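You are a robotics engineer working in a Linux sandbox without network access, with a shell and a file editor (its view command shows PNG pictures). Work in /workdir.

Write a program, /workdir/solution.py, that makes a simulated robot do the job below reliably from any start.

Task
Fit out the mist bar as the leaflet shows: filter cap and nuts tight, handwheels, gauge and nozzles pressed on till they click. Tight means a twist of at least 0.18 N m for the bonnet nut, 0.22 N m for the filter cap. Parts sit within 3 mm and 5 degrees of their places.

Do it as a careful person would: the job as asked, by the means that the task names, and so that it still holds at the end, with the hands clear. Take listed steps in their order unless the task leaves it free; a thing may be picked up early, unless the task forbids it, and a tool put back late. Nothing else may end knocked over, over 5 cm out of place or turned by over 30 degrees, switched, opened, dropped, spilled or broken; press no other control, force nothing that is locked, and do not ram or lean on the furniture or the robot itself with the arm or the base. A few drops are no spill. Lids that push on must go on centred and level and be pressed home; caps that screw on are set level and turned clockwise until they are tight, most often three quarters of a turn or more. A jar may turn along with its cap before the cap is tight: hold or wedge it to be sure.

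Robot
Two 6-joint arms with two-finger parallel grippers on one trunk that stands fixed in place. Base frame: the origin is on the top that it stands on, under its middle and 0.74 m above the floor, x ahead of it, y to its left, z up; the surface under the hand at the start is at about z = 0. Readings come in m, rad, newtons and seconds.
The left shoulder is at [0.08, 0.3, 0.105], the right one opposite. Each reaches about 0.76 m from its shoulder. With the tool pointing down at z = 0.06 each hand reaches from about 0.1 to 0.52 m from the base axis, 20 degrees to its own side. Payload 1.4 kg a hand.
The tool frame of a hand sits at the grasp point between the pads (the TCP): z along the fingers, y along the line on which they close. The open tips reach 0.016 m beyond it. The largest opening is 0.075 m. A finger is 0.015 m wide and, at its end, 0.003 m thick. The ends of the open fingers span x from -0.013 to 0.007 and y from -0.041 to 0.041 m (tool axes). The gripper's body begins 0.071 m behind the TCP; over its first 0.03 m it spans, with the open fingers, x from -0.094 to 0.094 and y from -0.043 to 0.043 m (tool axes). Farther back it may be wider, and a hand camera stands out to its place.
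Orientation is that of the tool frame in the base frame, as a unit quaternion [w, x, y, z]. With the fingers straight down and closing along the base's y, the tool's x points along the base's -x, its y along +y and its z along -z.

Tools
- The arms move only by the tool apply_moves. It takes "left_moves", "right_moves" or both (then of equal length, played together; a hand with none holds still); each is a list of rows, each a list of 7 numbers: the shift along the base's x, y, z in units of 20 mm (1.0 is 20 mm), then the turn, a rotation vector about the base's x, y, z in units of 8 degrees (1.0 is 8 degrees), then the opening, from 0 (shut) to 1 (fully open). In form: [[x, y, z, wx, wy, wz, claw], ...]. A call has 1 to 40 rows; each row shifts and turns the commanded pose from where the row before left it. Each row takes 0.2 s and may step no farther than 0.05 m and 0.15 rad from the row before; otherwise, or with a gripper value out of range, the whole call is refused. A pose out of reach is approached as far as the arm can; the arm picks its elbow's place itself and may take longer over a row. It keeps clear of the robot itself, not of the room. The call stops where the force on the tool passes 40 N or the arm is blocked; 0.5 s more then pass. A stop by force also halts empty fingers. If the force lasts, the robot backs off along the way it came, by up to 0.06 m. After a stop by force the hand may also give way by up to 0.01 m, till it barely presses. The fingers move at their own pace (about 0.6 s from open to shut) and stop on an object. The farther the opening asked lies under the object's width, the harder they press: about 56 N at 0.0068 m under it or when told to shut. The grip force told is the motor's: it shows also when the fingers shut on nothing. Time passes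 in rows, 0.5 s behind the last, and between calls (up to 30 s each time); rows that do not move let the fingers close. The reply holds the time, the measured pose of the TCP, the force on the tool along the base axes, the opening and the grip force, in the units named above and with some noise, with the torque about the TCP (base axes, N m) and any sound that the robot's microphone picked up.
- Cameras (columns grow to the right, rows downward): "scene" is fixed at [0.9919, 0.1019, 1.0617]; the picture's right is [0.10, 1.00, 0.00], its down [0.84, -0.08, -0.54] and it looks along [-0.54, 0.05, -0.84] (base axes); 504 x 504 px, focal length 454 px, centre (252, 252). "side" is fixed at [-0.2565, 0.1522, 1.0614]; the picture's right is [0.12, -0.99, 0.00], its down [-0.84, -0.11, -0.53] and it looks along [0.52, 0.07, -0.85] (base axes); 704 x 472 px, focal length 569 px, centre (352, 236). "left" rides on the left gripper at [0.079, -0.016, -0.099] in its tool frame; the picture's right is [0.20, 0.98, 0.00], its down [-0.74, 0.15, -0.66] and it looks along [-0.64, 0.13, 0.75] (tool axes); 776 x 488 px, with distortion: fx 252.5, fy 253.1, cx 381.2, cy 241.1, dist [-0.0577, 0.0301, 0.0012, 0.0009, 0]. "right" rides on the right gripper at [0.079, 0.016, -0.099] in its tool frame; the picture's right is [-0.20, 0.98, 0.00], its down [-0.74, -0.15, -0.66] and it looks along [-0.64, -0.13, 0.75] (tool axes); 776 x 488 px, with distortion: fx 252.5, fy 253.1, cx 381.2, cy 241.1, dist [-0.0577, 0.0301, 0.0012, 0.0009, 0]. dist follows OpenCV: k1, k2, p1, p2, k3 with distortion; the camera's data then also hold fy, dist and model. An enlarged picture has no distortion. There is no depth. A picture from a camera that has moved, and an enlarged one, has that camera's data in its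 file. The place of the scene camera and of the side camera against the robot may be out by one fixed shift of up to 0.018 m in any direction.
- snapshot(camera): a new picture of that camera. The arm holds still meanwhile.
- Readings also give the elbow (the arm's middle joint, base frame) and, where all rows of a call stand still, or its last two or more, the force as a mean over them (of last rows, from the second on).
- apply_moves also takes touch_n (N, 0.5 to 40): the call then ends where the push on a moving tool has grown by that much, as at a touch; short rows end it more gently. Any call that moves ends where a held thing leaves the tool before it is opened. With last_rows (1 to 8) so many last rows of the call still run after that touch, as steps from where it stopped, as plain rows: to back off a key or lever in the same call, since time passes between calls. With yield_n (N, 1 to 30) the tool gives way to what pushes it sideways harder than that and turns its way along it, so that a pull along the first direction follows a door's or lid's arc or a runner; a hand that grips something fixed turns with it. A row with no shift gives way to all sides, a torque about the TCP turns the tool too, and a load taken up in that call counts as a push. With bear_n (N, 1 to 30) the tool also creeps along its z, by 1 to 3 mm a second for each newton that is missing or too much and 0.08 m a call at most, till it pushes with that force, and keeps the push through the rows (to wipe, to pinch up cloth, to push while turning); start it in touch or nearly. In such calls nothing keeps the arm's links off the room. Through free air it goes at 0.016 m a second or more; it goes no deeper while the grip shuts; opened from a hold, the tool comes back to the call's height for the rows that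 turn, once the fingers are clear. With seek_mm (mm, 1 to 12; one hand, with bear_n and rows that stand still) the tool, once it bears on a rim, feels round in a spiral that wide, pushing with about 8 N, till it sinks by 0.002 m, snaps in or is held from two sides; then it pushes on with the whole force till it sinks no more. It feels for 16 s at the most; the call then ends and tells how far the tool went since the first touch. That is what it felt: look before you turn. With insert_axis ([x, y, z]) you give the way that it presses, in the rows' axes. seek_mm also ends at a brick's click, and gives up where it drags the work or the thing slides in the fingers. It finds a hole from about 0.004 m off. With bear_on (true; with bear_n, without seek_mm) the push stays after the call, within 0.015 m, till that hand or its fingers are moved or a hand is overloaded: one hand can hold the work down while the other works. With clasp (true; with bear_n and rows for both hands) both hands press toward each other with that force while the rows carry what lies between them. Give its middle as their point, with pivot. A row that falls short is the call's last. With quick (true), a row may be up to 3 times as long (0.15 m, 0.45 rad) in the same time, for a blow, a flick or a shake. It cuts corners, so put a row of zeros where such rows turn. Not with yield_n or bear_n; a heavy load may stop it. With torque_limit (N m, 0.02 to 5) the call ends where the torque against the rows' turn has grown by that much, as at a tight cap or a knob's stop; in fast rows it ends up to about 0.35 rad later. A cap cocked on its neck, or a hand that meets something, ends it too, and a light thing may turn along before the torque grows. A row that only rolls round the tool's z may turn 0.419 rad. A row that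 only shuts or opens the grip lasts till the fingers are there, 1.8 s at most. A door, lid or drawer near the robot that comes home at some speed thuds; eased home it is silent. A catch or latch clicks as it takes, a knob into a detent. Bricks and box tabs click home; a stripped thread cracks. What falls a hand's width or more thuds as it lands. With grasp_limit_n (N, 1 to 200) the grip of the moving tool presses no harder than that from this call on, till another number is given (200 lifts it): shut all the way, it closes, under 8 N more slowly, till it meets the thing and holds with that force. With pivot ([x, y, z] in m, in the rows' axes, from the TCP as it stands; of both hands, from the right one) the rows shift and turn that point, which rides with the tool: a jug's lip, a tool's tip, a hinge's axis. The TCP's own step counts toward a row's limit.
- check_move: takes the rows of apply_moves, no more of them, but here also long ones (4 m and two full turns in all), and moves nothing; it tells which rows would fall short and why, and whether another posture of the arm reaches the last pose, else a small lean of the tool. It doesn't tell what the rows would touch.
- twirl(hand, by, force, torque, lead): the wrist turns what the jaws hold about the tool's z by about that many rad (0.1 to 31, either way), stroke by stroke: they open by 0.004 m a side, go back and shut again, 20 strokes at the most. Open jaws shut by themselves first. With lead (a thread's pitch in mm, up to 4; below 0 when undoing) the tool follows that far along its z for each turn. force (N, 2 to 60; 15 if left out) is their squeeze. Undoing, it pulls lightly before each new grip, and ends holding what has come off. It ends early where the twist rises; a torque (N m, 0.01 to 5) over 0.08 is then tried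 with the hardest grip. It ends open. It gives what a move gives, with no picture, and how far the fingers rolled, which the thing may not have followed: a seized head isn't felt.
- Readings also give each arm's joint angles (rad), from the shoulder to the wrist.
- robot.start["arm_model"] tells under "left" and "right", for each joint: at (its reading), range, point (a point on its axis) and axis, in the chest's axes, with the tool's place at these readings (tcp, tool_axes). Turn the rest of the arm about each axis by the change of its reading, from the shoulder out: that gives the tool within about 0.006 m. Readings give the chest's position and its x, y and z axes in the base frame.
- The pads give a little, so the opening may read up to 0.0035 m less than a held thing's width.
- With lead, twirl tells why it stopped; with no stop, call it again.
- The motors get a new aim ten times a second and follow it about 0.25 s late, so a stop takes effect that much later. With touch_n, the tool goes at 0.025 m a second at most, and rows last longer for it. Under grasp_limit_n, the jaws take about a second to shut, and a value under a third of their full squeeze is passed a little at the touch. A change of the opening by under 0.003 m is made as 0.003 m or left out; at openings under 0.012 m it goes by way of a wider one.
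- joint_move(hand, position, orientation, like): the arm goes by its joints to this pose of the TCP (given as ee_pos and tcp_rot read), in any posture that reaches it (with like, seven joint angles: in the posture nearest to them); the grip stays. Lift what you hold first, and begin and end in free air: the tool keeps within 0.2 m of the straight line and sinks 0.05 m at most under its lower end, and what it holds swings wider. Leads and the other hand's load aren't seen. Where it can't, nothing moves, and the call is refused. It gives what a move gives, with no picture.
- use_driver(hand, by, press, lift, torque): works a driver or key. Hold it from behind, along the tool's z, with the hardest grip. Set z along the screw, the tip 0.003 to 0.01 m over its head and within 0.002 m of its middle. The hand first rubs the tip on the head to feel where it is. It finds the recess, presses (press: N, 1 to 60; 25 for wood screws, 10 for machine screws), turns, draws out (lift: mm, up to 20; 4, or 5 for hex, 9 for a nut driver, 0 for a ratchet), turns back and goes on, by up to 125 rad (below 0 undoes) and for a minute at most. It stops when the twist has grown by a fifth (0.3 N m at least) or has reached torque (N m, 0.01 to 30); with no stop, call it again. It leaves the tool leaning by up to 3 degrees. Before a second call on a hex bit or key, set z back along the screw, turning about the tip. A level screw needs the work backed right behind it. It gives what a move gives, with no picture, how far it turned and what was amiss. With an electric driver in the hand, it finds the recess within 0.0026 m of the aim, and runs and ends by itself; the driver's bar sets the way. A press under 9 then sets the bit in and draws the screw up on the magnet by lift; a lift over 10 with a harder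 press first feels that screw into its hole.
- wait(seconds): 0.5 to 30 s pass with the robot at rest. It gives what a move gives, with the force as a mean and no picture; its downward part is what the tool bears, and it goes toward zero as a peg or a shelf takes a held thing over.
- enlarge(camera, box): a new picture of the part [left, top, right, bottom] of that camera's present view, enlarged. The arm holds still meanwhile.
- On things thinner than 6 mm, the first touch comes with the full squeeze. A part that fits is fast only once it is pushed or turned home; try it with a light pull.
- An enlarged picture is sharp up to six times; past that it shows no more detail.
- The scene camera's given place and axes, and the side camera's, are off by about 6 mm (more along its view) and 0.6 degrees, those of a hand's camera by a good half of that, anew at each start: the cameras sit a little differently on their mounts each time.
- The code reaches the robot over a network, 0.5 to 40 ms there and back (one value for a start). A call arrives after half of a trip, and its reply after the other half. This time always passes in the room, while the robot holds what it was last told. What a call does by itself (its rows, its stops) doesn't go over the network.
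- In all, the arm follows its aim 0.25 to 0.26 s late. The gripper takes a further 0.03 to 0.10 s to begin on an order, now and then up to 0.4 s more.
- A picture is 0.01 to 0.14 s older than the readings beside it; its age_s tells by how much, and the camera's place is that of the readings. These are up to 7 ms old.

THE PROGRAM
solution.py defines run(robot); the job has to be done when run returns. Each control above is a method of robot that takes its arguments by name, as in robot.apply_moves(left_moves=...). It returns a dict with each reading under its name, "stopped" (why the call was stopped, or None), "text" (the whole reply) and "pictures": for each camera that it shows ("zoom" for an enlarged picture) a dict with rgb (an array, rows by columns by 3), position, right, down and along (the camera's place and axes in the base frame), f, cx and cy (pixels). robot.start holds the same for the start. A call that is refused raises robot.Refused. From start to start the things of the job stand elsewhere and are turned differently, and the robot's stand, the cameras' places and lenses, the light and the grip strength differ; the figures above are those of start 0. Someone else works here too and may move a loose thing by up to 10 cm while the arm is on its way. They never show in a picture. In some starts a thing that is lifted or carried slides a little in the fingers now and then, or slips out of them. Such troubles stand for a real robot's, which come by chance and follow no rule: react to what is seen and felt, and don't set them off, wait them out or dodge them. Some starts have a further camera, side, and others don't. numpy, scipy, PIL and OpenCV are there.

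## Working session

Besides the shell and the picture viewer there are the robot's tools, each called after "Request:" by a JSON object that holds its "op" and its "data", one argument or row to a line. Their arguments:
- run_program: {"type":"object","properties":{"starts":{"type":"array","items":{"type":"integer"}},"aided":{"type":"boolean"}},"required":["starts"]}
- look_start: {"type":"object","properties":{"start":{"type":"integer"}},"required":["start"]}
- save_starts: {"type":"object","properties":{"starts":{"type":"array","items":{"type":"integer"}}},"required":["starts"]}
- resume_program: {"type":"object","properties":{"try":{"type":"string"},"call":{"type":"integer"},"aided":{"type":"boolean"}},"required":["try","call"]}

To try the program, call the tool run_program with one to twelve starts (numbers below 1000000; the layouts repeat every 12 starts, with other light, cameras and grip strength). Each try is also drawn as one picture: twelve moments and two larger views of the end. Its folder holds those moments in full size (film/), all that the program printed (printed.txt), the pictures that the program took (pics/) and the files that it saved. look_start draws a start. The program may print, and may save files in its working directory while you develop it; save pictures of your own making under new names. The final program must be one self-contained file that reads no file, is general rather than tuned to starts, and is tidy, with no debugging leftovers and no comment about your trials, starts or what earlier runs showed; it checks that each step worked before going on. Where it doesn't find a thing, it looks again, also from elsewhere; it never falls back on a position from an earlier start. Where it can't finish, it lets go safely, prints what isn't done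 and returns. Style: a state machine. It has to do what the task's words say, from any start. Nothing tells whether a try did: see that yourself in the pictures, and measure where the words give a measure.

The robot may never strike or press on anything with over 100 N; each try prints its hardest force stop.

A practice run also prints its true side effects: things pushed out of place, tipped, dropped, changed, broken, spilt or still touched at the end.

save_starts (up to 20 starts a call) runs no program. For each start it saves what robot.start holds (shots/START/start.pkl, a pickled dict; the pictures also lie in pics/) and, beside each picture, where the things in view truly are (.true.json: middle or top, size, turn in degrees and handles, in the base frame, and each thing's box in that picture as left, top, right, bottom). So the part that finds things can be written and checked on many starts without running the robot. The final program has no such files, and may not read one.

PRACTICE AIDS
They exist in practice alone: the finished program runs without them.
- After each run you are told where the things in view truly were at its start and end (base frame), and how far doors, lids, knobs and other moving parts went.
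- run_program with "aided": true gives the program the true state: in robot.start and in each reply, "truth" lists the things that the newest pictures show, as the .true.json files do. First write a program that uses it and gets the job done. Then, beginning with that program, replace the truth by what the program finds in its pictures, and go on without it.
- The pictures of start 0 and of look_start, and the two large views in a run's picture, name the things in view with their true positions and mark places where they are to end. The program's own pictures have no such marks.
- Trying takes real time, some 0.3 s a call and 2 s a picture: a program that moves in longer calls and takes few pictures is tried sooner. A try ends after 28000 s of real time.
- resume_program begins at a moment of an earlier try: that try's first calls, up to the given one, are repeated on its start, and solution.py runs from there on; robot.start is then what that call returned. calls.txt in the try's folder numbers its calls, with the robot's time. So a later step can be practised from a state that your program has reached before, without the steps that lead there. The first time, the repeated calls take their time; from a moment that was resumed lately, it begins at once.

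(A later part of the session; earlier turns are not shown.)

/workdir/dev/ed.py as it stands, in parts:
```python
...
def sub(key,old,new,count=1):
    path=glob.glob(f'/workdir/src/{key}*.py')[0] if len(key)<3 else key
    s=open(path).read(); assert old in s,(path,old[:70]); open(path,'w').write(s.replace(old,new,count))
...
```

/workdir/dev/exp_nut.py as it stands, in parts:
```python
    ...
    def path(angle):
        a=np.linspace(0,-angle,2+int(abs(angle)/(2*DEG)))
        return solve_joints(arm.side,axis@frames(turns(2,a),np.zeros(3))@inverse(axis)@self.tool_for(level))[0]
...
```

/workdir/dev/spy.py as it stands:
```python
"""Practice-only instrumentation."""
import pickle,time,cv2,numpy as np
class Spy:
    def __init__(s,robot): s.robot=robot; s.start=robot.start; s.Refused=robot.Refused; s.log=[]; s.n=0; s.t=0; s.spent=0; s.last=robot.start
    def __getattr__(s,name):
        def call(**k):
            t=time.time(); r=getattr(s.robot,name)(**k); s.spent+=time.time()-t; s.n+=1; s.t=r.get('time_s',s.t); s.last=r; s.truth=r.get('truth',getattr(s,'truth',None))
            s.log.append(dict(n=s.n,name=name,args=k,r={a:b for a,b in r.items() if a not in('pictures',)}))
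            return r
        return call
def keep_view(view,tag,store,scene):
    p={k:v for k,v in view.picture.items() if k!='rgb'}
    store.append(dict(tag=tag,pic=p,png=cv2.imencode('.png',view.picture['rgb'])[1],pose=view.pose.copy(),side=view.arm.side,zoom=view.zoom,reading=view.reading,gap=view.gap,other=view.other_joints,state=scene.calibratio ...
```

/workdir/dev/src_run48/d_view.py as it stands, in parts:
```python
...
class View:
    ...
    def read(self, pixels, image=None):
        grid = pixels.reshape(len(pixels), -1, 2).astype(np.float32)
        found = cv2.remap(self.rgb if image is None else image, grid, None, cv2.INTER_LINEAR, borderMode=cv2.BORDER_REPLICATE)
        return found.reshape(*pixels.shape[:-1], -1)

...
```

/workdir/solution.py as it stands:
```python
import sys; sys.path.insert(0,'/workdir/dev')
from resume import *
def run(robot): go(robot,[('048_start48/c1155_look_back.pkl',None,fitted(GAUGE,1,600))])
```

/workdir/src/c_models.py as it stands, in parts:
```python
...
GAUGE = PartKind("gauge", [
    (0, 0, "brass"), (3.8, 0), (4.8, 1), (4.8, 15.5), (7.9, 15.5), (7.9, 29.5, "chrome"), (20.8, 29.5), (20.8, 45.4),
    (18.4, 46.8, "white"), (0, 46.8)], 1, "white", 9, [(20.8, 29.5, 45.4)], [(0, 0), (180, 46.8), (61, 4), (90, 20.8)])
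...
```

```bash
cd /workdir && sed -n 138,362p src/l_job.py
```

```text
            shot(view, 'pick', [thing])  #D
            if not found:
                arm.failures.append((planned, 2))
                return self.look_back
            if count == 0:
                scene.notice(view, sure=thing)
            wanted = levelled(thing.pose) @ inverse(move.pick.pose) @ planned
            note('seen', (wanted - planned)[:3, 3] * 1e3, 'slip', (view.slip @ wanted - wanted)[:3, 3] * 1e3, 'arm off', step_between(arm.raised(view.slip @ wanted, RISE), arm.pose) * 1e3)  #D
            if norm(step_between(planned, wanted) * [1, 1, 1, 0.2, 0.2, 0.2]) > 0.03 or not move.pick.allows(scene, thing, wanted, move.grasp):
                return self.choose
            self.slip, wanted = view.slip, view.slip @ wanted
            self.tool, off = arm.unswung(wanted, (0, 0, 0.009)), norm((arm.raised(wanted, RISE) - arm.pose)[:2, 3])
            if off < 6 * MM and (self.tool is not wanted or count == 3):
                if Room(scene, arm).permits((arm.line_to(self.tool), SLOW)):
                    return self.reach_ring if thing.kind is RING else self.reach
                break
            if not (self.hover(arm, arm.raised(wanted, RISE)) if off > 0.01 else arm.go(arm.raised(wanted, RISE), rest=3)):
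                break
        arm.failures.append((planned, 8))
        return self.choose

    def look_back(self):
        """Looks round for a part that isn't where it was."""
        scene, arm, thing = self.scene, self.move.arm, self.move.thing
        note('NOT THERE')  #D
        thing.blur, thing.sightings, thing.absences = 0.01, 0, thing.absences + 1
        scene.notice(scene.look(arm))
        if thing in scene.loose and thing.absences > 2:
            scene.loose.remove(thing)
        scene.miss(thing.middle)
        self.survey.look_further(np.array([thing.middle]))
        return self.choose

    def reach(self):
        """Brings the open fingers down round the part, the last bit by feel."""
        move = self.move
        arm, lying = move.arm, move.thing.lying
        goal = carry(self.tool, TIP) - (4 if move.pick.grasps.endwise else 1.5 * lying) * MM * UP
        if arm.solve(self.tool)[0][2] < STRETCHED and not lying:
            there = arm.creep(TIP, goal)
        else:
            above, near = arm.raised(self.tool, 0.8 * RISE), arm.raised(self.tool, arm.doubt_in_height(self.tool))
            arm.follow((arm.line_to(above), 0.012), (arm.line_to(near, above), 0.008))
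            note('near', (carry(arm.pose, TIP) - goal) * 1e3, 'for', (near - self.tool)[2, 3] * 1e3)  #D
            arm.nudge(TIP, goal, 1.2 * MM)
            arm.dip(TIP, carry(arm.pose, TIP)[2] - goal[2])
            there = carry(arm.pose, TIP)[2] < carry(self.tool, TIP)[2] + 7.5 * MM
        note('down', (carry(arm.pose, TIP) - goal) * 1e3, step_between(self.tool, arm.pose)[3:] / DEG)  #D
        shot(self.scene.look(arm, move.thing.middle, 0.05, slip=self.slip), 'down', [move.thing]) if move.pick.grasps.endwise else 0  #D
        return self.grasp if there else self.missed

    def reach_ring(self):
        """Brings one fingertip down inside the ring and one outside it, till they stand on what it lies on."""
        scene, move = self.scene, self.move
        arm, ring = move.arm, move.thing
        for aside in np.array([0.6, -0.4, 1.6]) * MM:
            arm.go(arm.raised(self.tool, 0.019 if move.pick.skew else 0.0095), 0.01, rest=3)
            before, view = carry(self.slip, ring.middle), scene.look(arm, ring.middle, 0.045, slip=self.slip)
            scene.find_again(view, ring)
            self.slip, middle = view.slip, carry(view.slip, ring.middle)
            self.tool = shifted(self.tool, middle - before)
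            out = unit((carry(self.tool, CORNER) - middle) * [1, 1, 0])
            ground = carry(self.tool, CORNER) + aside * out
            arm.nudge(CORNER, ground + 4.5 * MM * UP, 0.4 * MM)
            arm.dip(CORNER, carry(arm.pose, CORNER)[2] - ground[2] + 3 * MM)
            note('ring tip', (carry(arm.pose, CORNER) - ground) @ np.c_[out, np.cross(UP, out), UP] * 1e3, 'moved', (middle - before) * 1e3)  #D
            shot(scene.look(arm, ring.middle, 0.045, slip=self.slip), 'tip', [ring])  #D
            if carry(arm.pose, CORNER)[2] < ground[2] + 3.3 * MM:
                return self.grasp
        return self.missed

    def grasp(self):
        """Shuts the fingers, lifts the part and checks that it has come along."""
        scene, move = self.scene, self.move
        arm, thing, grasps, tool = move.arm, move.thing, move.pick.grasps, move.arm.pose
        arm.grip(0, grasp_limit_n=30 if grasps.endwise else SQUEEZE.get(thing.kind, 55))
        width = grasps.width[move.grasp]
        note('gap', arm.gap * 1e3, 'width', width * 1e3, 'force', arm.reply[arm.side + '_grasp_force'], step_between(tool, arm.pose) * 1e3)  #D
        if not -min(4 * MM, 0.4 * width) < arm.gap + 1.2 * MM - width < min(4 * MM, 0.4 * width) + 0.025 * abs(move.pick.skew):
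            return self.missed
        planned, pinch = grasps.in_tool[move.grasp], grasps.pinch[move.grasp] * UP
        seen = planned if move.pick.skew else inverse(tool) @ self.slip @ levelled(thing.pose)
        place = carry(seen, pinch) * [1, 0, 1] + carry(planned, pinch) * [0, 1, 0]
        swing = turn_onto(unit(planned[:3, 2] * [1, 0, 1]), unit(seen[:3, 2] * [1, 0, 1]))
        thing.in_tool = frame(swing @ planned[:3, :3], place) @ frame(None, -pinch)
        thing.planned, thing.width, arm.held = planned, min(arm.gap, width), thing
        scene.loose.remove(thing)
        arm.go(arm.raised(arm.pose, RISE), 0.012, free=False)
        if self.sight() or self.holds():
            return self.bring
        arm.held = None
        scene.loose.append(thing)
        return self.missed

    def holds(self):
        arm = self.move.arm
        return arm.gap > min(0.6 * arm.held.width, 6 * MM)

    def missed(self):
        move = self.move
        note('MISSED')  #D
        move.arm.failures.append((self.tool, 3))
        move.arm.grip(move.pick.opening)
        move.arm.go(move.arm.raised(move.arm.pose, max((self.tool - move.arm.pose)[2, 3] + RISE, 0)), 0.012, free=False)
        found = self.scene.find_again(self.scene.look(move.arm, move.thing.middle, 0.075, slip=self.slip), move.thing)
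        if not found:
            self.scene.astray.add(move.thing.kind)
        return self.choose if found else self.look_back

    def lost(self):
        """Looks for a part that has left the fingers."""
        scene, arm, thing = self.scene, self.move.arm, self.move.thing
        note('LOST', arm.gap * 1e3)  #D
        places = np.array([thing.middle, arm.pose[:3, 3]]) * [1, 1, 0]
        arm.held = None
        arm.follow(free=False, rest=0)
        scene.astray.add(thing.kind)
        for place in np.linspace(*places, 4):
            scene.miss(place, 0.16)
        self.survey.look_further(places[1:])
        self.survey.look_further()
        return self.choose

    # ------------------------------------------------------------ carrying

    def goal(self):
        """The pose in which the held part is to end, as the arm's own readings have it."""
        move = self.move
        return shifted(self.slip @ self.scene.bar @ move.seat.pose, move.parallax) if move.seat else move.put.pose

    def foot(self):
        """Where the held part's foot is against its goal, and how its axis leans."""
        part = inverse(self.goal()) @ self.move.arm.pose @ self.move.thing.in_tool
        return np.r_[part[:3, 3], part[:2, 2]]

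    def tool_for(self, height, like=None):
        """The pose of the tool, near another, that holds the part in line over its goal with its foot so much higher."""
        goal, in_tool = shifted(self.goal(), height * UP), self.move.thing.in_tool
        part = (self.move.arm.pose if like is None else like) @ in_tool
        return frame(turn_onto(part[:3, 2], goal[:3, 2]) @ part[:3, :3], goal[:3, 3]) @ inverse(in_tool)

    def sight(self, seat=None):
        """Measures the held part, and the post of a seat, in one picture. Tells whether the part is there."""
        scene, move = self.scene, self.move
        points = carry(move.arm.pose @ move.thing.in_tool, move.thing.kind.skin.points)
        if seat:
            points = np.r_[points, [carry(self.goal(), (min(seat.entry - 0.035, 0.03) - seat.home) * UP)]]
        view = scene.look(move.arm, points, 0.014, slip=self.slip)
        seen = self.holds() and scene.see_held(view, max(abs(move.pick.skew) / 2, (15 if move.thing.kind is RING else 2) * DEG))
        if seat and scene.see_seat(view, seat):
            self.slip, self.placed = view.slip, True
        note('sight', self.foot() * 1e3 if seat else '', truth_of(self))  #D
        return seen

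    def slid(self):
        """Tells whether the part sits so differently in the fingers that the way to put it has to be chosen anew."""
        thing = self.move.thing
        return norm(carry(thing.in_tool, thing.kind.middle) - carry(thing.planned, thing.kind.middle)) > 4 * MM or (
            angle_between(thing.in_tool[:3, 2], thing.planned[:3, 2]) > 6 * DEG)

    def bring(self):
        """Carries the part to above its goal."""
        scene, move = self.scene, self.move
        arm, seat = move.arm, move.seat
        if self.slid():
            return self.rethink
        self.slip, self.placed, move.parallax = np.eye(4), False, np.zeros(3)
        lift = (move.put.pose - self.goal())[2, 3] + move.put.rise - 3 * MM
        there = self.hover(arm, self.tool_for(lift, move.put.tool(move.grasp)))
        if not self.holds():
            return self.lost
        if not there:
            return self.baulk
        if not seat:
            return self.put_down
        view = scene.look(arm)
        fit = scene.see_bar(view)
        self.slip = view.slip
        note('bar', fit and round(fit.match, 2), fit and round(fit.points), 'slip', (self.goal() - scene.bar @ seat.pose)[:3, 3] * 1e3)  #D
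        return self.align

    def baulk(self):
        """Counts it against the way in which the hand stands at the goal that the part couldn't be put there."""
        note('BAULK')  #D
        self.move.arm.failures.append((self.move.put.tool(self.move.grasp), 5))
        return self.rethink

    def rethink(self):
        """Chooses anew how the hand is to stand at the goal, for the part as it now sits in the fingers."""
        move = self.move
        arm, seat, thing, room = move.arm, move.seat, move.thing, Room(self.scene, move.arm, slack=0.5)
        bearable = move.put.best[move.grasp] + (24 if thing.kind is RING else 8)
        if seat and norm(self.foot()[:2]) < 0.03 and self.foot()[2] < seat.over - seat.home + 8 * MM:
            arm.go(shifted(arm.pose, (seat.over - seat.home + 0.012 - self.foot()[2]) * UP), 0.01, free=False)
        move.put = seat_station(room, seat) if seat else Station(room, thing.kind, move.put.pose, 0.01)
        move.grasp, thing.planned = 0, thing.in_tool
        note('rethink: cost', move.put.best[0], bearable)  #D
        return self.bring if move.put.best[0] < bearable and self.may("rethink", 4, move) else self.set_aside

    def set_aside(self):
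        """Chooses a place on the table for a held part that can't go to its goal."""
        scene, move = self.scene, self.move
        arm, thing = move.arm, move.thing
        note('SET ASIDE')  #D
        as_held = frame((arm.pose @ thing.in_tool)[:3, :3])
        as_held[2, 3] = MM - carry(as_held, thing.kind.skin.points)[:, 2].min()
        thing.pose = arm.pose @ thing.in_tool
        for rests in (thing.kind.rests, [as_held]) * self.may("set aside", 3, move):
            stations = [Station(Room(scene, arm), thing.kind, pose, 0.01) for pose, _ in free_places(scene, thing, rests, self.chance, 30)]
            if any(np.isfinite(station.best[0]) for station in stations):
                move.put = min(stations, key=lambda station: station.best[0])
                move.seat, move.grasp, thing.planned = None, 0, thing.in_tool
                self.tries[move, "rethink"] = 2
                return self.bring
        return self.leave

    def leave(self):
        """Lowers a part for which there is no good place down to whatever is under it, and lets it go."""
        arm, thing = self.move.arm, self.move.thing
        note('LEAVE')  #D
        room, path = Room(self.scene, arm), arm.line_to(shifted(arm.pose, -arm.pose[2, 3] * UP))
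        free = np.minimum(np.minimum(*room.clear(path, room.tool_balls())), arm.inside(path)) > 0
        arm.follow((np.r_[[arm.joints], path[np.cumprod(free) > 0]], SLOW), free=False)
        thing.pose, self.slip = arm.pose @ thing.in_tool, np.eye(4)
        on_neck = thing.kind is RING and self.move.seat and norm(self.foot()[:2]) < 0.02
```

```bash
cd /workdir && cat src/h_find.py
```

```text
# ---------------------------------------------------------------- what is where

CELLS = np.array(list(itertools.product(np.arange(-0.6, 0.72, 0.025), np.arange(-0.37, 0.31, 0.025), [0.01])))


class Thing:
    """A loose thing, where it was last seen, and how far off that may be."""

    def __init__(self, kind, pose, sightings=0):
        self.kind, self.solids, self.pose = kind, kind.solids, pose
        self.blur, self.sightings, self.absences = 0.01, sightings, 0
        self.level = self.middle[2]

    @property
    def middle(self):
        return carry(self.pose, self.kind.middle)

    @property
    def lying(self):
        return abs(self.pose[2, 2]) < 0.7

    @property
    def askew(self):
        return angle_between(self.righted()[:3, 2], self.pose[:3, 2]) > 2.5 * DEG

    def righted(self):
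        """Its pose, tilted about its middle to the nearest of the ways in which it rests on a level top."""
        axis = self.pose[:3, 2]
        rest = min(self.kind.rests, key=lambda rest: abs(rest[2, 2] - axis[2]))
        turn = turn_onto(axis, np.r_[axis[:2] / (norm(axis[:2]) + 1e-9) * rest[0, 2], rest[2, 2]])
        return frame(turn, self.middle) @ shifted(self.pose, -self.middle)


class Scene:
    """The arms, the bar with what has been fitted to it, and the loose things."""

    def __init__(self, robot):
        self.calibration = Calibration()
        self.arms = [Arm(robot, side, self.calibration) for side in SIDES]
        self.loose, self.fitted, self.astray = [], [], set()
        self.unseen = np.ones(len(CELLS))
        self.floor = 0.1

    @property
    def bar(self):
        return self.calibration.bar()

    def all_of(self, kind):
        return [thing for thing in self.loose if thing.kind is kind]

    def spare(self, kind):
        """How many more of a kind are known than there should be."""
        return sum(thing.kind is kind for thing in self.loose + self.fitted) - kind.count

    def other(self, arm):
        return self.arms[arm is self.arms[0]]

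    def look(self, arm, points=None, margin=0.01, closest=6, slip=None):
        """A picture from a hand. `slip` is how far the arm's readings are known to be off in this posture."""
        view = arm.look(points, margin, closest)
        view.other_joints = self.other(arm).joints
        if slip is not None:
            view.pose, view.slip = inverse(slip) @ view.pose, slip
        return view

    def robot_in(self, view):
        """The robot's own bodies as they stood when a picture was taken."""
        arm, other = view.arm, self.other(view.arm)
        tool = view.pose @ inverse(arm.camera_in_tool())
        bodies = [Body(fingers(view.gap) + PALM, tool), Body(STAND, np.eye(4))]
        for side, joints in ((arm.side, arm.true(view.reading)), (other.side, view.other_joints)):
            links = link_poses(side, joints)
            bodies += [Body(ARM_FOOT, frame(None, shoulder(side) * [1, 1, 0]))] + [Body(solids, links[i]) for i, solids in LIMBS]
        bodies.append(Body(fingers(OPEN) + PALM + WRIST, links[-1]))
        return bodies + ([Body(arm.held.solids, tool @ arm.held.in_tool)] if arm.held else [])

    def fixed(self, bar):
        return [Body(BAR + HOSE + WALL, bar)] + [Body(thing.solids, bar @ thing.pose) for thing in self.fitted]

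    def see_fingers(self, view):
        """Learns the camera's mount from the fingers in a picture."""
        def seen(state):
            return view.pose @ inverse(view.arm.camera_in_tool(state))

        def guess(pose, reach):
            line, doubt = unit(pose[:3, 3] - view.pose[:3, 3]), doubt_about(view.pose, pose, 4 * MM, 6 * MM)
            fits = [Fit(view, Body(solids, shifted(pose, line * by * reach)), palm, doubt, reach) for by in (0, -0.35, 0.35, -0.7, 0.7)]
            return max(fits, key=lambda fit: fit.match).pose

        solids, palm = fingers(view.gap), [Body(PALM, seen(None))]
        return self.calibration.learn(view, solids, seen, palm, doubt_of(0.3 * MM, 0.25 * DEG), guess, 0.56)

    def spot_bar(self, views):
        """Finds the bar by its row of coloured sockets."""
        best, found = 0.0, None
        for view in views:
            backdrop = Backdrop(view, self.robot_in(view))
            blue, orange = ([view.on_level(pixel, 0.045)[0] for pixel, _, _ in backdrop.spots(HUES.index(hue), 2.5 * MM)]
                            for hue in ("blue", "orange"))
            for a, b, end in itertools.product(blue, orange, (0, 3)):
                if abs(norm(a - b) - 0.07) < 0.018:
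                    along = (b - a) * (1 if end == 0 else -1)
                    pose = frame(rot_z(math.atan2(along[1], along[0])), a * [1, 1, 0]) @ inverse(at_mm(*NOZZLES_AT[end][0]))
                    pose = backdrop.slide(BAR_SKIN, pose, 0.015, 5 * DEG, (0.07, 0.03, 0))
                    (gain,), (agree,), (seen,) = backdrop.rate(BAR_SKIN, pose[None])
                    if agree > 0.3 and seen > 0.5 and gain * agree > best:
                        best, found = gain * agree, pose
        if found is not None:
            self.calibration.state[:3] = *found[:2, 3], math.atan2(found[1, 0], found[0, 0])
        return found is not None

    def spot_leaflet(self, views):
        """Looks for the leaflet behind the bar, where all views show a white sheet."""
        backdrops, eyes = [Backdrop(view, self.robot_in(view) + self.fixed(self.bar)) for view in views], [[view.pose[:3, 3]] for view in views]
        place, steps = np.array([0.05, 0.19, 0]), np.array(list(itertools.product(range(-3, 4), range(-2, 3), range(-2, 3))))
        for size in (1, 0.5, 0.2, 0.08):
            places = place + size * steps * [0.05, 0.025, 5 * DEG]
            poses = self.bar @ frames(turns(2, places[:, 2]), places * [1, 1, 0])
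            _, agree, seen = np.swapaxes([backdrop.rate(LEAFLET.skin, poses) for backdrop in backdrops], 0, 1)
            far = np.linalg.norm(eyes - (poses @ np.r_[LEAFLET.middle, 1])[:, :3], axis=-1)
            best = np.argmax((agree * seen * (far.mean(1, keepdims=True) / far) ** 2).sum(0))
            place = places[best]
        if (agree * seen)[:, best].sum() > 0.65 * max(seen[:, best].sum(), 2):
            self.admit(Thing(LEAFLET, poses[best], 1))

    def see_bar(self, view):
        """Learns from the bar in a picture, and shifts the view so that it agrees with the bar's pose."""
        def seen(state):
            return view.pose @ inverse(view.arm.camera(view.reading, state)) @ self.calibration.bar(state)

        def guess(pose, reach):
            return pose if reach < 6 * MM else Backdrop(view, others).slide(BAR_SKIN, pose, 3 * reach, 4 * DEG, (0.05, 0.03, 0))

        view.pose = view.arm.camera(view.reading)
        others = self.robot_in(view) + self.fixed(self.bar)[1:] + [Body(HOSE, self.bar)] + self.loose
        noise = doubt_about(view.pose, self.bar, 0.5 * MM, 0.17 * DEG) + doubt_of(0.3 * MM, 0.08 * DEG)
        fit = self.calibration.learn(view, BAR, seen, others, noise, guess)
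        view.pose = view.arm.camera(view.reading) if fit is None else self.bar @ inverse(fit.pose) @ view.pose
        view.slip = view.arm.camera(view.reading) @ inverse(view.pose)
        slopes = self.calibration.slopes(seen)[3:]
        view.waver = 0.002 + (fit is None) * 0.002 + math.sqrt(np.trace(slopes @ self.calibration.doubt @ slopes.T))
        return fit

    def gap_to_props(self, kind, pose):
        """How far a part is from the bar and the other things on which it may lean."""
        props = [Body(BAR + HOSE, self.bar)] + [thing for thing in self.loose if thing.kind in FIXTURES]
        return clearance(placed(pose, part_balls(kind)), [obstacle for prop in props for obstacle in obstacles_of(prop)])

    def measure(self, view, thing, others, sag=0.0):
        """Fits a resting thing to a view: as lying level or, where it may lean on something and that fits better, as tilted.
        Unless the camera's height is in doubt by some sag, it is slid along the line of sight to what it rests on."""
        kind, sight = thing.kind, thing.middle - view.pose[:3, 3]
        down, reach = (not sag) * sight / max(-sight[2], 0.5 * norm(sight)), 2 * MM + 3 * norm(sight) / view.f
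        if kind in FIXTURES:
            doubt = doubt_of([0.01, 0.01, MM], np.array([0.3, 0.3, 6]) * DEG)
        else:
            doubt = doubt_of([5 * MM, 5 * MM, sag or MM], np.array([0.4, 0.4, 10 if thing.lying else 0.4]) * DEG)
        level = shifted(thing.righted(), (-UP if sag else down) * (thing.middle[2] - thing.level))
        fit = Fit(view, Body(thing.solids, level), others, doubt, reach, thing.righted())
        fit.pose = shifted(fit.pose, down * (carry(fit.pose, kind.middle)[2] - thing.level))
        if kind in PARTS and (thing.askew or thing.lying and self.gap_to_props(kind, thing.pose) < 3 * MM + sag):
            leaning = Fit(view, thing, others, doubt_of(np.array([5, 5, 4]) * MM, np.array([8, 8, 10]) * DEG), reach)
            if leaning.match > fit.match + 0.07:
                fit, lowest = leaning, carry(leaning.pose, kind.skin.points)[:, 2].min()
                fit.pose = shifted(fit.pose, down * lowest * (lowest < 9 * MM))
        sound = fit.match > 0.4 and fit.points > 6
        if sound:
            thing.pose, thing.blur = fit.pose, blur_at(view, thing)
        return fit.match * sound

    def find_again(self, view, thing):
        """Measures a thing from near, about where it is expected, level or else propped up, and tells whether it is there.
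        What it seems to lie too high or too low is put down to the arm, and the view is shifted by that."""
        kind, before = thing.kind, thing.pose
        others = self.robot_in(view) + self.fixed(self.bar) + self.beside(thing)
        backdrop, best, middle = Backdrop(view, others), (0.8, before, thing.blur), frame(None, thing.middle)
        turn = 6 * DEG * thing.lying

        def guesses():
            yield before, 1.45
            yield backdrop.slide(kind.skin, before, 0.012, turn, kind.middle), 1.35
            for tilt in (0.3 * DEG, 12 * DEG):
                for pose in backdrop.likely(kind.skin, before, doubt_about(middle, before, [0.01, 0.01, 0.005], [tilt, tilt, turn + tilt])):
                    yield pose, 1.25
            yield backdrop.slide(kind.skin, before, 0.035, 2 * turn, kind.middle), 0

        for thing.pose, enough in guesses():
            match = self.measure(view, thing, others, 4 * MM) and self.measure(view, thing, others, 4 * MM)
            _, (agree,), (seen,) = backdrop.rate(kind.skin, thing.pose[None])
            note('again', kind.name, enough, match, agree, (thing.pose - before)[:3, 3] * 1e3)  #D
            credible = seen > 0.3 and (match or abs(thing.middle[2] - middle[2, 3]) < MM and not (kind is GAUGE and before[2, 2] > 0.7))
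            score = (max(match, 0.15) + agree - 0.2 * thing.askew * (not thing.lying)) * bool(credible)
            best = max(best, (score, thing.pose, thing.blur), key=lambda found: found[0])
            if best[0] > enough:
                break
        found, thing.pose, thing.blur = best[0] > 0.8, *best[1:]
        lowest = carry(thing.pose, kind.skin.points)[:, 2].min()
        rise = np.clip(-lowest * (lowest < 9 * MM) if thing.askew else thing.level - thing.middle[2], -0.012, 0.012) * UP
        thing.pose, view.pose, view.slip = shifted(thing.pose, rise), shifted(view.pose, rise), view.slip @ frame(None, -rise)
        thing.sightings += found
        return found

    def miss(self, place, reach=0.13):
        """Notes that something may lie unseen near a place."""
        self.unseen[np.linalg.norm(carry(self.bar, CELLS)[:, :2] - place[:2], axis=1) < reach] = 4

    def see_seat(self, view, seat):
        """Shifts a view so that it agrees with the post of a seat and with what stands on it. Tells whether that worked."""
        def here(pose):
            return norm(pose[:2, 3] - seat.pose[:2, 3]) < 5 * MM and pose[2, 2] > 0.9

        solids = [solid for solid in BAR if isinstance(solid, Lathe) and here(solid.pose)]
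        others = [Body([solid for solid in BAR + HOSE + WALL if solid not in solids], self.bar)] + self.robot_in(view) + self.loose
        others += [Body(thing.solids, self.bar @ thing.pose) for thing in self.fitted if not here(thing.pose)]
        solids += [thing.solids[0].moved(thing.pose) for thing in self.fitted if here(thing.pose)]
        mouth = self.bar @ shifted(seat.pose, (seat.entry - seat.home) * UP)
        fit = Fit(view, Body(solids, self.bar), others, doubt_about(mouth, self.bar, 1.2 * MM, 0.3 * DEG), 4 * MM)
        note('seat', round(fit.match, 2), round(fit.points), (carry(inverse(mouth) @ fit.pose @ inverse(self.bar), mouth[:3, 3])) * 1e3)  #D
        shot(view, 'seat', [Body(solids, fit.pose)], others)  #D
        if fit.match > 0.35 and fit.points > 15:
            view.pose = self.bar @ inverse(fit.pose) @ view.pose
            view.slip = view.arm.camera(view.reading) @ inverse(view.pose)
        return fit.match > 0.35 and fit.points > 15

    def see_held(self, view, slant):
        """Fits the held part, which may be out of line with the pads by about a slant, to a view. Tells whether that worked,
        or else whether its hues plainly show it to be where it was."""
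        arm, held = view.arm, view.arm.held
        tool = view.pose @ inverse(arm.camera_in_tool())
        others = self.robot_in(view)[:-1] + self.fixed(self.bar) + self.loose
        pose, pinch = tool @ held.in_tool, tool @ frame(None, (0, 0, 0.009))
        fits = [Fit(view, Body(held.solids, pose), others, doubt_about(pinch, pose, np.array([1.5, 0.5, 1.5]) * MM, np.array([1, 4, 1]) * DEG), 3 * MM)]
        plain = False
        if fits[0].match < 0.6:
            backdrop, doubt = Backdrop(view, others), doubt_about(pinch, pose, np.array([6, 0.7, 6]) * MM, [slant, 14 * DEG, slant])
            fits += [Fit(view, Body(held.solids, pose), others, doubt, 4 * MM, guess) for guess in backdrop.likely(held.kind.skin, pose, doubt)]
            agrees = backdrop.rate(held.kind.skin, np.array([fit.pose for fit in fits] + [pose]))[1]
            for fit, agree in zip(fits, agrees):
                fit.match *= agrees.max() < 0.75 or agree > agrees.max() - 0.15
            plain = agrees[-1] > 0.9
        fit = max(fits, key=lambda fit: (fit.match + 0.1 * (fit is fits[0])) * fit.points ** 0.3)
        note('held', fits.index(fit) + 1, round(fit.match, 2), round(fit.points), step_between(held.in_tool, inverse(tool) @ fit.pose) * 1e3, plain)  #D
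        shot(view, 'held', [Body(held.solids, fit.pose)], others)  #D
        sound = fit.match > 0.45 and fit.points > 15
        if sound:
            apart = step_between(fits[0].pose, fit.pose)
            held.in_tool = inverse(tool) @ (fit if apart @ fit.knowledge @ apart > 15 ** 2 else fits[0]).pose
        return sound or plain

    def see_fitted(self, view, thing):
        """Measures a part that has been let go on its seat. Tells whether it is there."""
        others = self.robot_in(view) + self.fixed(self.bar)
        fits, guesses = [], [(shifted(thing.pose, higher * MM * UP), 1 + higher / 2) for higher in (0, 6, 14)]
        if thing.kind is RING:
            guesses[1:] = [(thing.pose @ frame(rot_z(spin)) @ frame(rot_x(18 * DEG), (0, -1.3 * MM, 0.011)), 6) for spin in SPINS[::3]]
        for pose, tilt in guesses:
            fits.append(Fit(view, Body(thing.solids, pose), others, doubt_of(np.array([0.8, 0.8, 4]) * MM, tilt * DEG), 4 * MM))
            note('fitted', tilt, fits[-1].match, fits[-1].points, step_between(thing.pose, fits[-1].pose) * 1e3)  #D
            if fits[-1].match > 0.7:
                break
        fit = max(fits, key=lambda fit: fit.match * fit.points ** 0.3)
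        shot(view, 'fitted', [Body(thing.solids, fit.pose)], others)  #D
        if fit.match > 0.45 and fit.points > 12:
            thing.pose = fit.pose
        return thing.pose is fit.pose

    def notice(self, view, groups=(FIXTURES, PARTS), sure=None):
        """Follows up the known loose things in a picture, but for one that is sure, and looks for new ones."""
        fixed = self.robot_in(view) + self.fixed(self.bar)
        backdrop = Backdrop(view, fixed)
        for kinds in groups:
            known = [thing for thing in self.loose if thing.kind in kinds]
            for thing in sorted(known, key=lambda thing: norm(thing.middle - view.pose[:3, 3])):
                if thing is sure or self.follow_up(backdrop, thing, fixed):
                    backdrop.add(thing, thing.kind)
                else:
                    self.loose.remove(thing)
                    self.miss(thing.middle, 0.13 * (thing.sightings > 1))
            for hue in dict.fromkeys(kind.hue for kind in kinds):
                self.discover(backdrop, hue, [kind for kind in kinds if hue in self.marks(kind)], fixed)
        for twins in itertools.combinations(list(self.loose), 2):
            if twins[0].kind is twins[1].kind and norm(twins[0].middle - twins[1].middle) < 8 * MM and set(twins) <= set(self.loose):
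                self.loose.remove(twins[twins[1] is not sure])
        for rack, ring in itertools.product(self.all_of(SMALL_RACK), self.all_of(RING)):
            if carry(inverse(rack.pose), ring.middle)[0] < 0 and ring.pose[2, 3] > 0.9 * PEG_STEP:
                rack.pose = rack.pose @ frame(rot_z(math.pi))
        if PARTS in groups:
            self.cover(backdrop)

    def cover(self, backdrop):
        """Notes which places of the table a picture has shown."""
        view, cells = backdrop.view, carry(self.bar, CELLS)
        sight = sight_of(view, cells, view.zoom)
        pixels = np.where(sight[:, None] > 0, view.project(cells)[0], 0).astype(int) // backdrop.GRAIN
        bare = backdrop.paint[pixels[:, 1], pixels[:, 0]] == PAINT["table"]
        near = np.linalg.norm(cells - view.pose[:3, 3], axis=1) < backdrop.far[pixels[:, 1], pixels[:, 0]] + 0.03
        self.unseen *= 1 - sight * np.where(bare, 0.9, np.where(near, 0.7, 0.15))
        view.open_cells = (sight > 0) & bare

    def beside(self, thing):
        return [other for other in self.loose if other is not thing and norm(other.middle - thing.middle) < other.kind.reach + thing.kind.reach + 0.08]

    def follow_up(self, backdrop, thing, fixed):
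        """Tells whether a thing may still be where it was, and takes its pose from this picture if that is the better one."""
        view, kind = backdrop.view, thing.kind
        blur = blur_at(view, thing)
        _, (agree,), (seen,) = backdrop.rate(kind.skin, thing.pose[None])
        if seen < 0.45 or blur > 0.008:
            return True
        pose = thing.pose
        if agree < 0.8:
            pose = backdrop.slide(kind.skin, pose, 1.5 * (thing.blur + blur), 5 * DEG * (thing.lying or kind in FIXTURES), kind.middle)
            agree = backdrop.rate(kind.skin, pose[None])[1][0]
        if agree < (0.6 if kind in FIXTURES else 0.25):
            proven = thing.sightings > 1
            return seen < 0.7 or blur > max((2.5 - proven) * thing.blur, 0.004) or proven and agree > (0.2 if kind in FIXTURES else -0.1)
        thing.sightings += 1
        if blur < 1.1 * thing.blur and seen > 0.6:
            before, thing.pose = thing.pose, pose
            if not self.measure(view, thing, fixed + self.beside(thing)):
                thing.pose = before
        return True

    def marks(self, kind):
        """The hues by which a kind is spotted. A gauge that has fallen over may show only its brass stem."""
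        return [kind.hue] + [CARTRIDGE.hue] * (kind is GAUGE and kind in self.astray)

    def discover(self, backdrop, hue, kinds, fixed):
        """Tries some kinds on each spot of a hue that nothing known explains."""
        view, tried = backdrop.view, []
        for _ in range(12):
            spots = [spot for spot in backdrop.spots(hue, 0.3 * min(kind.spot for kind in kinds))
                     if all(norm(spot[0] - pixel) > 4 for pixel in tried) and on_top(self.bar, spot[2])]
            if not spots:
                return
            pixel, size, place = max(spots, key=lambda spot: spot[1])
            tried.append(pixel)
            guesses = [self.guess(backdrop, kind, rest, level, hue, pixel) for kind in kinds if 0.3 < size / kind.spot < 7
                       for rest, level in self.ways_to_rest(kind, place)]
            for _, thing in sorted(filter(None, guesses), key=lambda guess: -guess[0])[:2]:
                if self.measure(view, thing, fixed + self.beside(thing)) and self.admit(thing):
                    backdrop.add(thing, thing.kind)
                    break

    def level_at(self, place):
        """The height of the table, the plate or the rack under a place."""
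        tops = obstacles_of(Body(BAR[:1], self.bar)) + [obstacles_of(rack)[0] for rack in self.loose if rack.kind in RACKS]
        return max([2 * top.half[2] for top in tops if top.distance(np.array([[*place[:2], top.pose[2, 3]]]))[0] < 0], default=0.0)

    def ways_to_rest(self, kind, place):
        """The rests and levels in which a kind is looked for near a place: the unusual ones only if one has gone astray."""
        ways = [(kind.rests[0], PEG_STEP * (kind is RING))]
        if kind in self.astray or kind in (BLUE, ORANGE):
            ways += [(rest, level) for rest in kind.rests for level in {0.0, self.level_at(place)}][kind is not RING:]
        return ways

    def admit(self, thing):
        """Takes in a new thing unless it would be inside another; of two that clash, one that is missing or seen better stays."""
        def depth_in(body):
            points = carry(thing.pose, thing.kind.skin.points[::3])
            return -min(obstacle.distance(points).min() for obstacle in obstacles_of(body))

        if max(map(depth_in, self.fixed(self.bar))) > 4 * MM + thing.blur:
            return False
        leaflets = [Body(EASEL, leaflet.pose) for leaflet in self.all_of(LEAFLET)]
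        if thing.kind in PARTS and any(under(easel, thing.middle) for easel in leaflets):
            return False
        clashes = [other for other in self.beside(thing) if (other.kind in PARTS) == (thing.kind in PARTS) and (
            depth_in(other) > 3 * MM or norm(other.middle - thing.middle) < 0.7 * min(other.kind.reach, thing.kind.reach))]
        rivals = [other for other in clashes if not self.spare(other.kind) > 0 > self.spare(thing.kind)]
        if any(other.blur * (1.2 if other.kind is thing.kind else 0.6) < thing.blur for other in rivals):
            return any(other.kind is thing.kind for other in clashes)
        self.loose = [other for other in self.loose if other not in clashes] + [thing]
        if thing.kind is LEAFLET:
            self.loose = [other for other in self.loose if other is thing or not under(Body(EASEL, thing.pose), other.middle)]
        return True

    def guess(self, backdrop, kind, rest, level, hue, pixel):
        """The pose in which a kind, resting in one way, best explains a spot, if that is a likely one."""
        view, skin = backdrop.view, kind.skin
        round_ = isinstance(kind, PartKind) and abs(rest[2, 2]) > 0.7
        poses = frames(turns(2, np.arange(0, 360, 360 if round_ else 15) * DEG), [0, 0, level]) @ rest
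        keys = np.flatnonzero(LIKENESS[skin.paint, hue] > 0)
        keys = keys[np.linspace(0, len(keys) - 1, 60 if round_ else 16).astype(int)]
        points = skin.points[keys] @ np.swapaxes(poses[:, :3, :3], 1, 2) + poses[:, None, :3, 3]
        shifts = view.on_level(np.tile(pixel, (points[..., 0].size, 1)), points[..., 2].ravel()) - points.reshape(-1, 3)
        poses = frames(np.eye(3), shifts) @ poses.repeat(len(keys), 0)
        pose = poses[np.argmax(backdrop.rate(skin, poses)[0])]
        pose = backdrop.slide(skin, pose, 0.3 * kind.reach, 0 if round_ else 8 * DEG, kind.middle)
        (gain,), (agree,), (seen,) = backdrop.rate(skin, pose[None])
        thing = Thing(kind, pose)
        if agree < 0.5 or seen < 0.55 or gain < 0.25 * backdrop.area(skin, pose) or blur_at(view, thing) > 0.008:
            return None
        if level not in (0, PEG_STEP) and abs(level - self.level_at(thing.middle)) > 2 * MM:
            return None
        return gain * agree * (1 if rest is kind.rests[0] else 0.85), thing


def on_top(bar, place):
    x, y, _ = carry(inverse(bar), place)
    by_foot = min(clearance(np.r_[place, 0][None], foot_guard(side)) for side in SIDES) < 0.012
    return -0.7 < x < 0.8 and -0.42 < y < 0.33 and place[2] < 0.03 and not by_foot


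def under(body, place):
    return obstacles_of(body)[0].distance(place[None])[0] < 0


def blur_at(view, thing):
    """How far off a thing's place may be when it is taken from this view."""
    toward = view.pose[:3, 3] - thing.middle
    return 0.4 * MM + norm(toward) * (0.5 * view.waver + 0.001 + 0.7 / view.f) / max(unit(toward)[2], 0.2) ** 0.7


def sight_of(view, cells, zoom=1.0):
    """How well (0 to 1) a view shows each of some places on the table."""
    pixels, depth = view.project(cells)
    toward = view.pose[:3, 3] - cells
    return (view.shows(pixels, 20) & (depth > 0.03)) * np.clip(toward[:, 2] / (toward ** 2).sum(1) * zoom ** 0.7 / 2.2, 0, 1) ** 2


def past_fingers(view, points):
    """Which points a whole picture from the hand shows above or beside the fingers."""
    pixels, depth = view.project(points)
    across, down = np.abs(pixels[:, 0] / view.width - 0.5), pixels[:, 1] / view.height
    return view.shows(pixels, 20) & (depth > 0.03) & ((down < 0.4) | (across > 0.3))
```

```bash
cd /workdir && grep -a -c "CRASH" runs/04[158]_start*/log.txt | grep -v ":0" ; grep -a -c "REFUSED" runs/04[158]_start*/log.txt | grep -v ":0"; cat build.py; cat dev/batch_stub.py; cat dev/drive.py; grep -n "#D" src/*.py | grep -v -E "note\(|shot\(view|m = self.move" 
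```

```text
"""Concatenates src/*.py into one file without the debug lines."""
import glob,sys,re
text=''.join(open(f).read() for f in sorted(glob.glob('/workdir/src/*.py')))
text=''.join(l for l in text.splitlines(True) if not l.rstrip().endswith('#D'))
text=re.sub(r'\n{4,}','\n\n\n',text).rstrip()+'\n'
out=sys.argv[1] if len(sys.argv)>1 else '/workdir/solution.py'
open(out,'w').write(text); compile(text,out,'exec'); print(out,len(text.splitlines()),'lines')
import sys; sys.path.insert(0,'/workdir/dev')
from drive import *
def run(robot): drive(robot,stop=lambda job,name: DBG.spy.t>4000)
"""Practice driver: checkpoints and logs around the state machine."""
import lib,ckpt,time,traceback,os,glob
from lib import *
from spy import Spy,keep_view
def drive(robot,resume=None,stop=None,setup=None,views=False):
    R=Spy(robot); DBG.spy=R; DBG.log=open('log.txt','w'); t0=time.time(); store=[]; crashes=0
    if resume:
        job,name,R.n=ckpt.load(resume,R)
        for a in job.scene.arms:
            if a.side+'_ee_pos' in robot.start: a.take(robot.start)
    else: job,name=Job(R),'look_round'
    if views:
        look=lib.Scene.look
        def look2(s,arm,points=None,*a,**k):
            v=look(s,arm,points,*a,**k); keep_view(v,'full' if points is None else 'zoom',store,s); store[-1]['n']=R.n; return v
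        lib.Scene.look=look2
    if setup: name=setup(job) or name
    state=getattr(job,name)
    try:
        while state:
            name=state.__name__; ckpt.save((job,name,R.n),f'c{R.n:04d}_{name}.pkl'); note('>',name)
            if stop and stop(job,name): break
            try: state=state()
            except robot.Refused as e:
                note('REFUSED',str(e)[:300],traceback.format_exc()[-700:]); state=job.choose if job.may('refusal',4) else None
            except (KeyError,AttributeError,TypeError,ValueError,IndexError,NameError,AssertionError,ZeroDivisionError,np.linalg.LinAlgError):
                note('CRASH',traceback.format_exc()); print('CRASH',traceback.format_exc()[-300:]); crashes+=1
                state=job.choose if crashes<4 else None
    except Exception:
        note(traceback.format_exc()); print(traceback.format_exc()[-600:])
    finally:
        note('real',round(time.time()-t0),'robot',round(R.spent),'cpu',round(time.process_time()))
        pickle.dump(dict(views=store,log=R.log,start=robot.start,state=job.scene.calibration.state),open('log.pkl','wb'))
src/g_arm.py:5:VERBOSE = False  #D
src/g_arm.py:206:    def exerted(self):  #D
src/g_arm.py:207:        return np.linalg.lstsq(jacobian(self.side, self.joints).T, STIFFNESS * (self.aim - self.read - SAG), rcond=1e-3)[0]  #D
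src/g_arm.py:208:  #D
src/l_job.py:186:        shot(self.scene.look(arm, move.thing.middle, 0.05, slip=self.slip), 'down', [move.thing]) if move.pick.grasps.endwise else 0  #D
src/l_job.py:204:            shot(scene.look(arm, ring.middle, 0.045, slip=self.slip), 'tip', [ring])  #D
src/l_job.py:462:        self.sight(seat)  #D
```

```bash
cd /workdir && sed -n 1,30p src/a_geom.py && grep -n -E "\.outline|\.left\b|\.clear\b" src/*.py dev/lib.py | head -20
```

```text
import collections
import contextlib
import copy
import functools
import itertools
import math

import cv2
import numpy as np
from scipy.spatial import ConvexHull
from scipy.spatial.transform import Rotation

MM = 1e-3
DEG = math.pi / 180
UP = np.array([0.0, 0.0, 1.0])


# ---------------------------------------------------------------- geometry

def rot_x(a):
    c, s = math.cos(a), math.sin(a)
    return np.array([[1, 0, 0], [0, c, -s], [0, s, c]])


def rot_y(a):
    c, s = math.cos(a), math.sin(a)
    return np.array([[c, 0, s], [0, 1, 0], [-s, 0, c]])


def rot_z(a):
src/d_view.py:246:        self.outline, self.left, self.clear = outline, left, clear
src/i_plan.py:67:        spare, places = np.minimum(*self.clear(ends, balls)), tool_pose(self.side, ends)[:, :3, 3]
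src/i_plan.py:73:            return (np.minimum(*self.clear(joints, balls)) > needed).all()
src/i_plan.py:110:        beside, height = self.clear(joints, self.tool_balls())
src/l_job.py:121:        if Room(self.scene, arm).clear(arm.joints[None], hand_balls(arm.side, move.pick.opening))[0][0] > 4 * MM or self.park(arm):
src/l_job.py:359:        free = np.minimum(np.minimum(*room.clear(path, room.tool_balls())), arm.inside(path)) > 0
```

```bash
cd /workdir && cp -r src dev/src_ctx17 && python - <<'E'
import sys; sys.path.insert(0,'/workdir/dev')
from ed import *
sub('c','(4.8, 15.5), (7.9, 15.5), (7.9, 29.5, "chrome")','(4.8, 15.5), (7.4, 15.5), (7.4, 29.5, "chrome")')
sub('d','self.outline, self.left, self.clear = outline, left, clear','self.outline, self.left, self.clear = outline, left, clear  #D')
sub('a','import collections\n','''"""Fits out the mist bar in the leaflet's order: screen, ring, filter cap, cartridges, bonnet nuts, handwheels, gauge, nozzles.

The hands' cameras find the bar and the parts by fitting their shapes to the pictures, and correct the arms' readings on
the way. The state machine `Job`, at the end of the file, then picks each part, brings it over its seat, lays, screws or
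presses it home, and checks every step by sight, feel or sound.
"""
import collections
''')
E
sed -n 215,272p src/d_view.py; python build.py /tmp/built.py; python - <<'E'
import ast,re,collections
t=open('/tmp/built.py').read(); tree=ast.parse(t)
names=collections.Counter(re.findall(r'[A-Za-z_]\w*',t))
defs=[n.name for n in ast.walk(tree) if isinstance(n,(ast.FunctionDef,ast.ClassDef))]
tops=[x.id for n in tree.body if isinstance(n,ast.Assign) for tg in n.targets for x in ast.walk(tg) if isinstance(x,ast.Name)]
imps=[a.asname or a.name for n in tree.body if isinstance(n,(ast.Import,ast.ImportFrom)) for a in n.names]
print('once:',[d for d in defs+tops+imps if names[d]<2])
attrs=collections.Counter(); 
for n in ast.walk(tree):
    if isinstance(n,ast.Attribute) and isinstance(n.ctx,ast.Load): attrs[n.attr]+=1
print('attr never read:',sorted({n.attr for n in ast.walk(tree) if isinstance(n,ast.Attribute) and isinstance(n.ctx,ast.Store) and not attrs[n.attr]}))
import builtins
loaded={n.id for n in ast.walk(tree) if isinstance(n,ast.Name) and isinstance(n.ctx,ast.Load)}
stored={n.id for n in ast.walk(tree) if isinstance(n,ast.Name) and not isinstance(n.ctx,ast.Load)}|set(defs)|set(imps)|{a.arg for n in ast.walk(tree) if isinstance(n,ast.arguments) for a in n.args+n.kwonlyargs+[x for x in (n.vararg,n.kwarg) if x]}
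print('undefined:',[x for x in loaded-stored if not hasattr(builtins,x)])
for f in ast.walk(tree):
    if isinstance(f,ast.FunctionDef):
        st={n.id for n in ast.walk(f) if isinstance(n,ast.Name) and isinstance(n.ctx,ast.Store)}|{a.arg for a in f.args.args}
        ld={n.id for n in ast.walk(f) if isinstance(n,ast.Name) and isinstance(n.ctx,ast.Load)}
        u=[x for x in st-ld if x not in('_','self')]
        if u: print('unused local',f.name,u)
print('longest line',max(map(len,t.splitlines())))
E
```

```text
    return np.concatenate(points), np.concatenate(tangents)


class Fit:
    """Moves a body till its outline lies on the picture's edges. `doubt` is the covariance of its
    pose beforehand (shift, then turn about its origin). Gives the pose, the share of the outline
    that was found (`match`) and what the picture alone tells about the pose (`knowledge`, an
    information matrix, and `evidence`, its product with the step from the pose beforehand)."""

    def __init__(self, view, body, others, doubt, reach, guess=None):
        self.pose, self.match, self.points, self.knowledge = body.pose, 0.0, 0, np.zeros((6, 6))
        self.evidence = np.zeros(6)
        moving, firmness = Body(body.solids, body.pose if guess is None else guess), np.linalg.inv(doubt)
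        outline = Outline(view, moving, others)
        if len(outline.index) < 8:
            return
        scale = view.f / np.median(view.project(outline.points)[1])
        pixels = max(reach * scale, 2.0)
        if pixels > 5:
            offset = outline.across @ outline.best_shift(view, pixels)
            self.solve(view, moving, body.pose, firmness, outline, offset, outline.weight, 2.0)
            pixels = max(pixels / 2.5, 4.0)
        for size in (pixels, pixels * 0.7, max(pixels * 0.4, 2.5), 2.5, 2.0):
            outline = Outline(view, moving, others)
            if len(outline.index) < 8:
                return
            offset, clear = outline.search(view, size)
            left = self.solve(view, moving, body.pose, firmness, outline, offset, clear * outline.weight, max(size / 3, 0.7))
        good = clear * (np.abs(left) < max(1.2, 0.5 * MM * scale))
        self.pose, self.points = moving.pose, float(outline.weight @ good)
        self.match = self.points / outline.weight.sum()
        self.outline, self.left, self.clear = outline, left, clear  #D

    def solve(self, view, moving, start, firmness, outline, offset, weight, spread):
        pixels, depth = view.project(outline.points)
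        pull = np.c_[outline.across, -((pixels - view.centre) * outline.across).sum(1) / view.f]
        pull = pull * (view.f / depth)[:, None] @ view.pose[:3, :3].T
        slope = np.c_[pull, np.cross(outline.points - moving.pose[:3, 3], pull)]
        done, step = step_between(start, moving.pose), np.zeros(6)
        trust = weight / max(1.0, math.sqrt(weight.sum() / 20)) / max(spread, 0.15 * MM * view.f / np.median(depth)) ** 2
        for _ in range(5):
            robust = trust / (1 + ((offset - slope @ step) / spread) ** 2) ** 1.5
            self.knowledge = slope.T @ (slope * robust[:, None])
            step = np.linalg.solve(self.knowledge + firmness, slope.T @ (robust * offset) - firmness @ done)
        self.evidence = (self.knowledge + firmness) @ (done + step)
        moving.pose = stepped(moving.pose, step)
        return offset - slope @ step


def doubt_of(shift, turn):
    return np.diag(np.r_[np.broadcast_to(shift, 3), np.broadcast_to(turn, 3)] ** 2)


def doubt_about(axes, body, shift, turn):
    """The doubt of a body's pose that may shift along the axes of some frame and turn about them."""
    rot = axes[:3, :3]
    spread = np.block([[rot, np.cross(rot.T, body[:3, 3] - axes[:3, 3]).T], [np.zeros((3, 3)), rot]])
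    return spread @ doubt_of(shift, turn) @ spread.T
/tmp/built.py 2752 lines
once: []
attr never read: []
undefined: []
unused local contours ['eye']
unused local bring ['fit']
longest line 159
```

```bash
cd /workdir && grep -n -A12 "def contours" src/*.py | head -60; grep -n "\.contours(" src/*.py
```

```text
src/b_solids.py:67:    def contours(self, eye):
src/b_solids.py-68-        """Points and tangents along every rim and every side of the outline seen from the eye."""
src/b_solids.py-69-        rims = self.rz[self.rz[:, 0] > 0]
src/b_solids.py-70-        turn = (np.arange(48) + 0.5) * (2 * math.pi / 48)
src/b_solids.py-71-        c, s = np.cos(turn), np.sin(turn)
src/b_solids.py-72-        points = np.stack(np.broadcast_arrays(rims[:, :1] * c, rims[:, :1] * s, rims[:, 1:]), -1).reshape(-1, 3)
src/b_solids.py-73-        tangents = np.stack(np.broadcast_arrays(-rims[:, :1] * s, rims[:, :1] * c, 0), -1).reshape(-1, 3) * (2 * math.pi / 48)
src/b_solids.py-74-        start, span = self.rz[:-1], np.diff(self.rz, axis=0)
src/b_solids.py-75-        start, span = start[span[:, 1] > 1.2 * MM], span[span[:, 1] > 1.2 * MM]
src/b_solids.py-76-        cosine = (start[:, 0] + span[:, 0] / span[:, 1] * (eye[2] - start[:, 1])) / max(norm(eye[:2]), 1e-9)
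src/b_solids.py-77-        turn = math.atan2(eye[1], eye[0]) + np.arccos(np.clip(cosine, -1, 1))[:, None] * [1, -1]
src/b_solids.py-78-        way = np.stack([np.cos(turn), np.sin(turn), np.ones_like(turn)], -1)
src/b_solids.py-79-        start, span = way * start[:, None, [0, 0, 1]], way * span[:, None, [0, 0, 1]]
--
src/b_solids.py:117:    def contours(self, eye):
src/b_solids.py-118-        start, span = self.corners[self.edges[:, 0]], np.diff(self.corners[self.edges], axis=1)[:, 0]
src/b_solids.py-119-        part = (np.arange(96) + 0.5)[:, None] / 96
src/b_solids.py-120-        return (start[:, None] + span[:, None] * part).reshape(-1, 3), np.repeat(span, 96, 0) / 96
src/b_solids.py-121-
src/b_solids.py-122-    def skin(self, spacing):
src/b_solids.py-123-        low, size = self.corners.min(0), np.ptp(self.corners, axis=0)
src/b_solids.py-124-        counts = np.ceil(size / spacing).astype(int)
src/b_solids.py-125-        for axis, side in itertools.product(range(3), (0, 1)):
src/b_solids.py-126-            normal = np.eye(3)[axis] * (2 * side - 1) * np.prod(np.delete(size / counts, axis))
src/b_solids.py-127-            for share in itertools.product(*([side] if i == axis else (np.arange(n) + 0.5) / n for i, n in enumerate(counts))):
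src/b_solids.py-128-                yield *(low + size * share), *normal, self.paint
src/b_solids.py-129-
--
src/d_view.py:208:def contours_of(body, eye):
src/d_view.py-209-    points, tangents = [], []
src/d_view.py-210-    for solid in body.solids:
src/d_view.py-211-        pose = body.pose @ solid.pose
src/d_view.py-212-        p, t = solid.contours((eye - pose[:3, 3]) @ pose[:3, :3])
src/d_view.py-213-        points.append(carry(pose, p))
src/d_view.py-214-        tangents.append(t @ pose[:3, :3].T)
src/d_view.py-215-    return np.concatenate(points), np.concatenate(tangents)
src/d_view.py-216-
src/d_view.py-217-
src/d_view.py-218-class Fit:
src/d_view.py-219-    """Moves a body till its outline lies on the picture's edges. `doubt` is the covariance of its
src/d_view.py-220-    pose beforehand (shift, then turn about its origin). Gives the pose, the share of the outline
src/d_view.py:212:        p, t = solid.contours((eye - pose[:3, 3]) @ pose[:3, :3])
```

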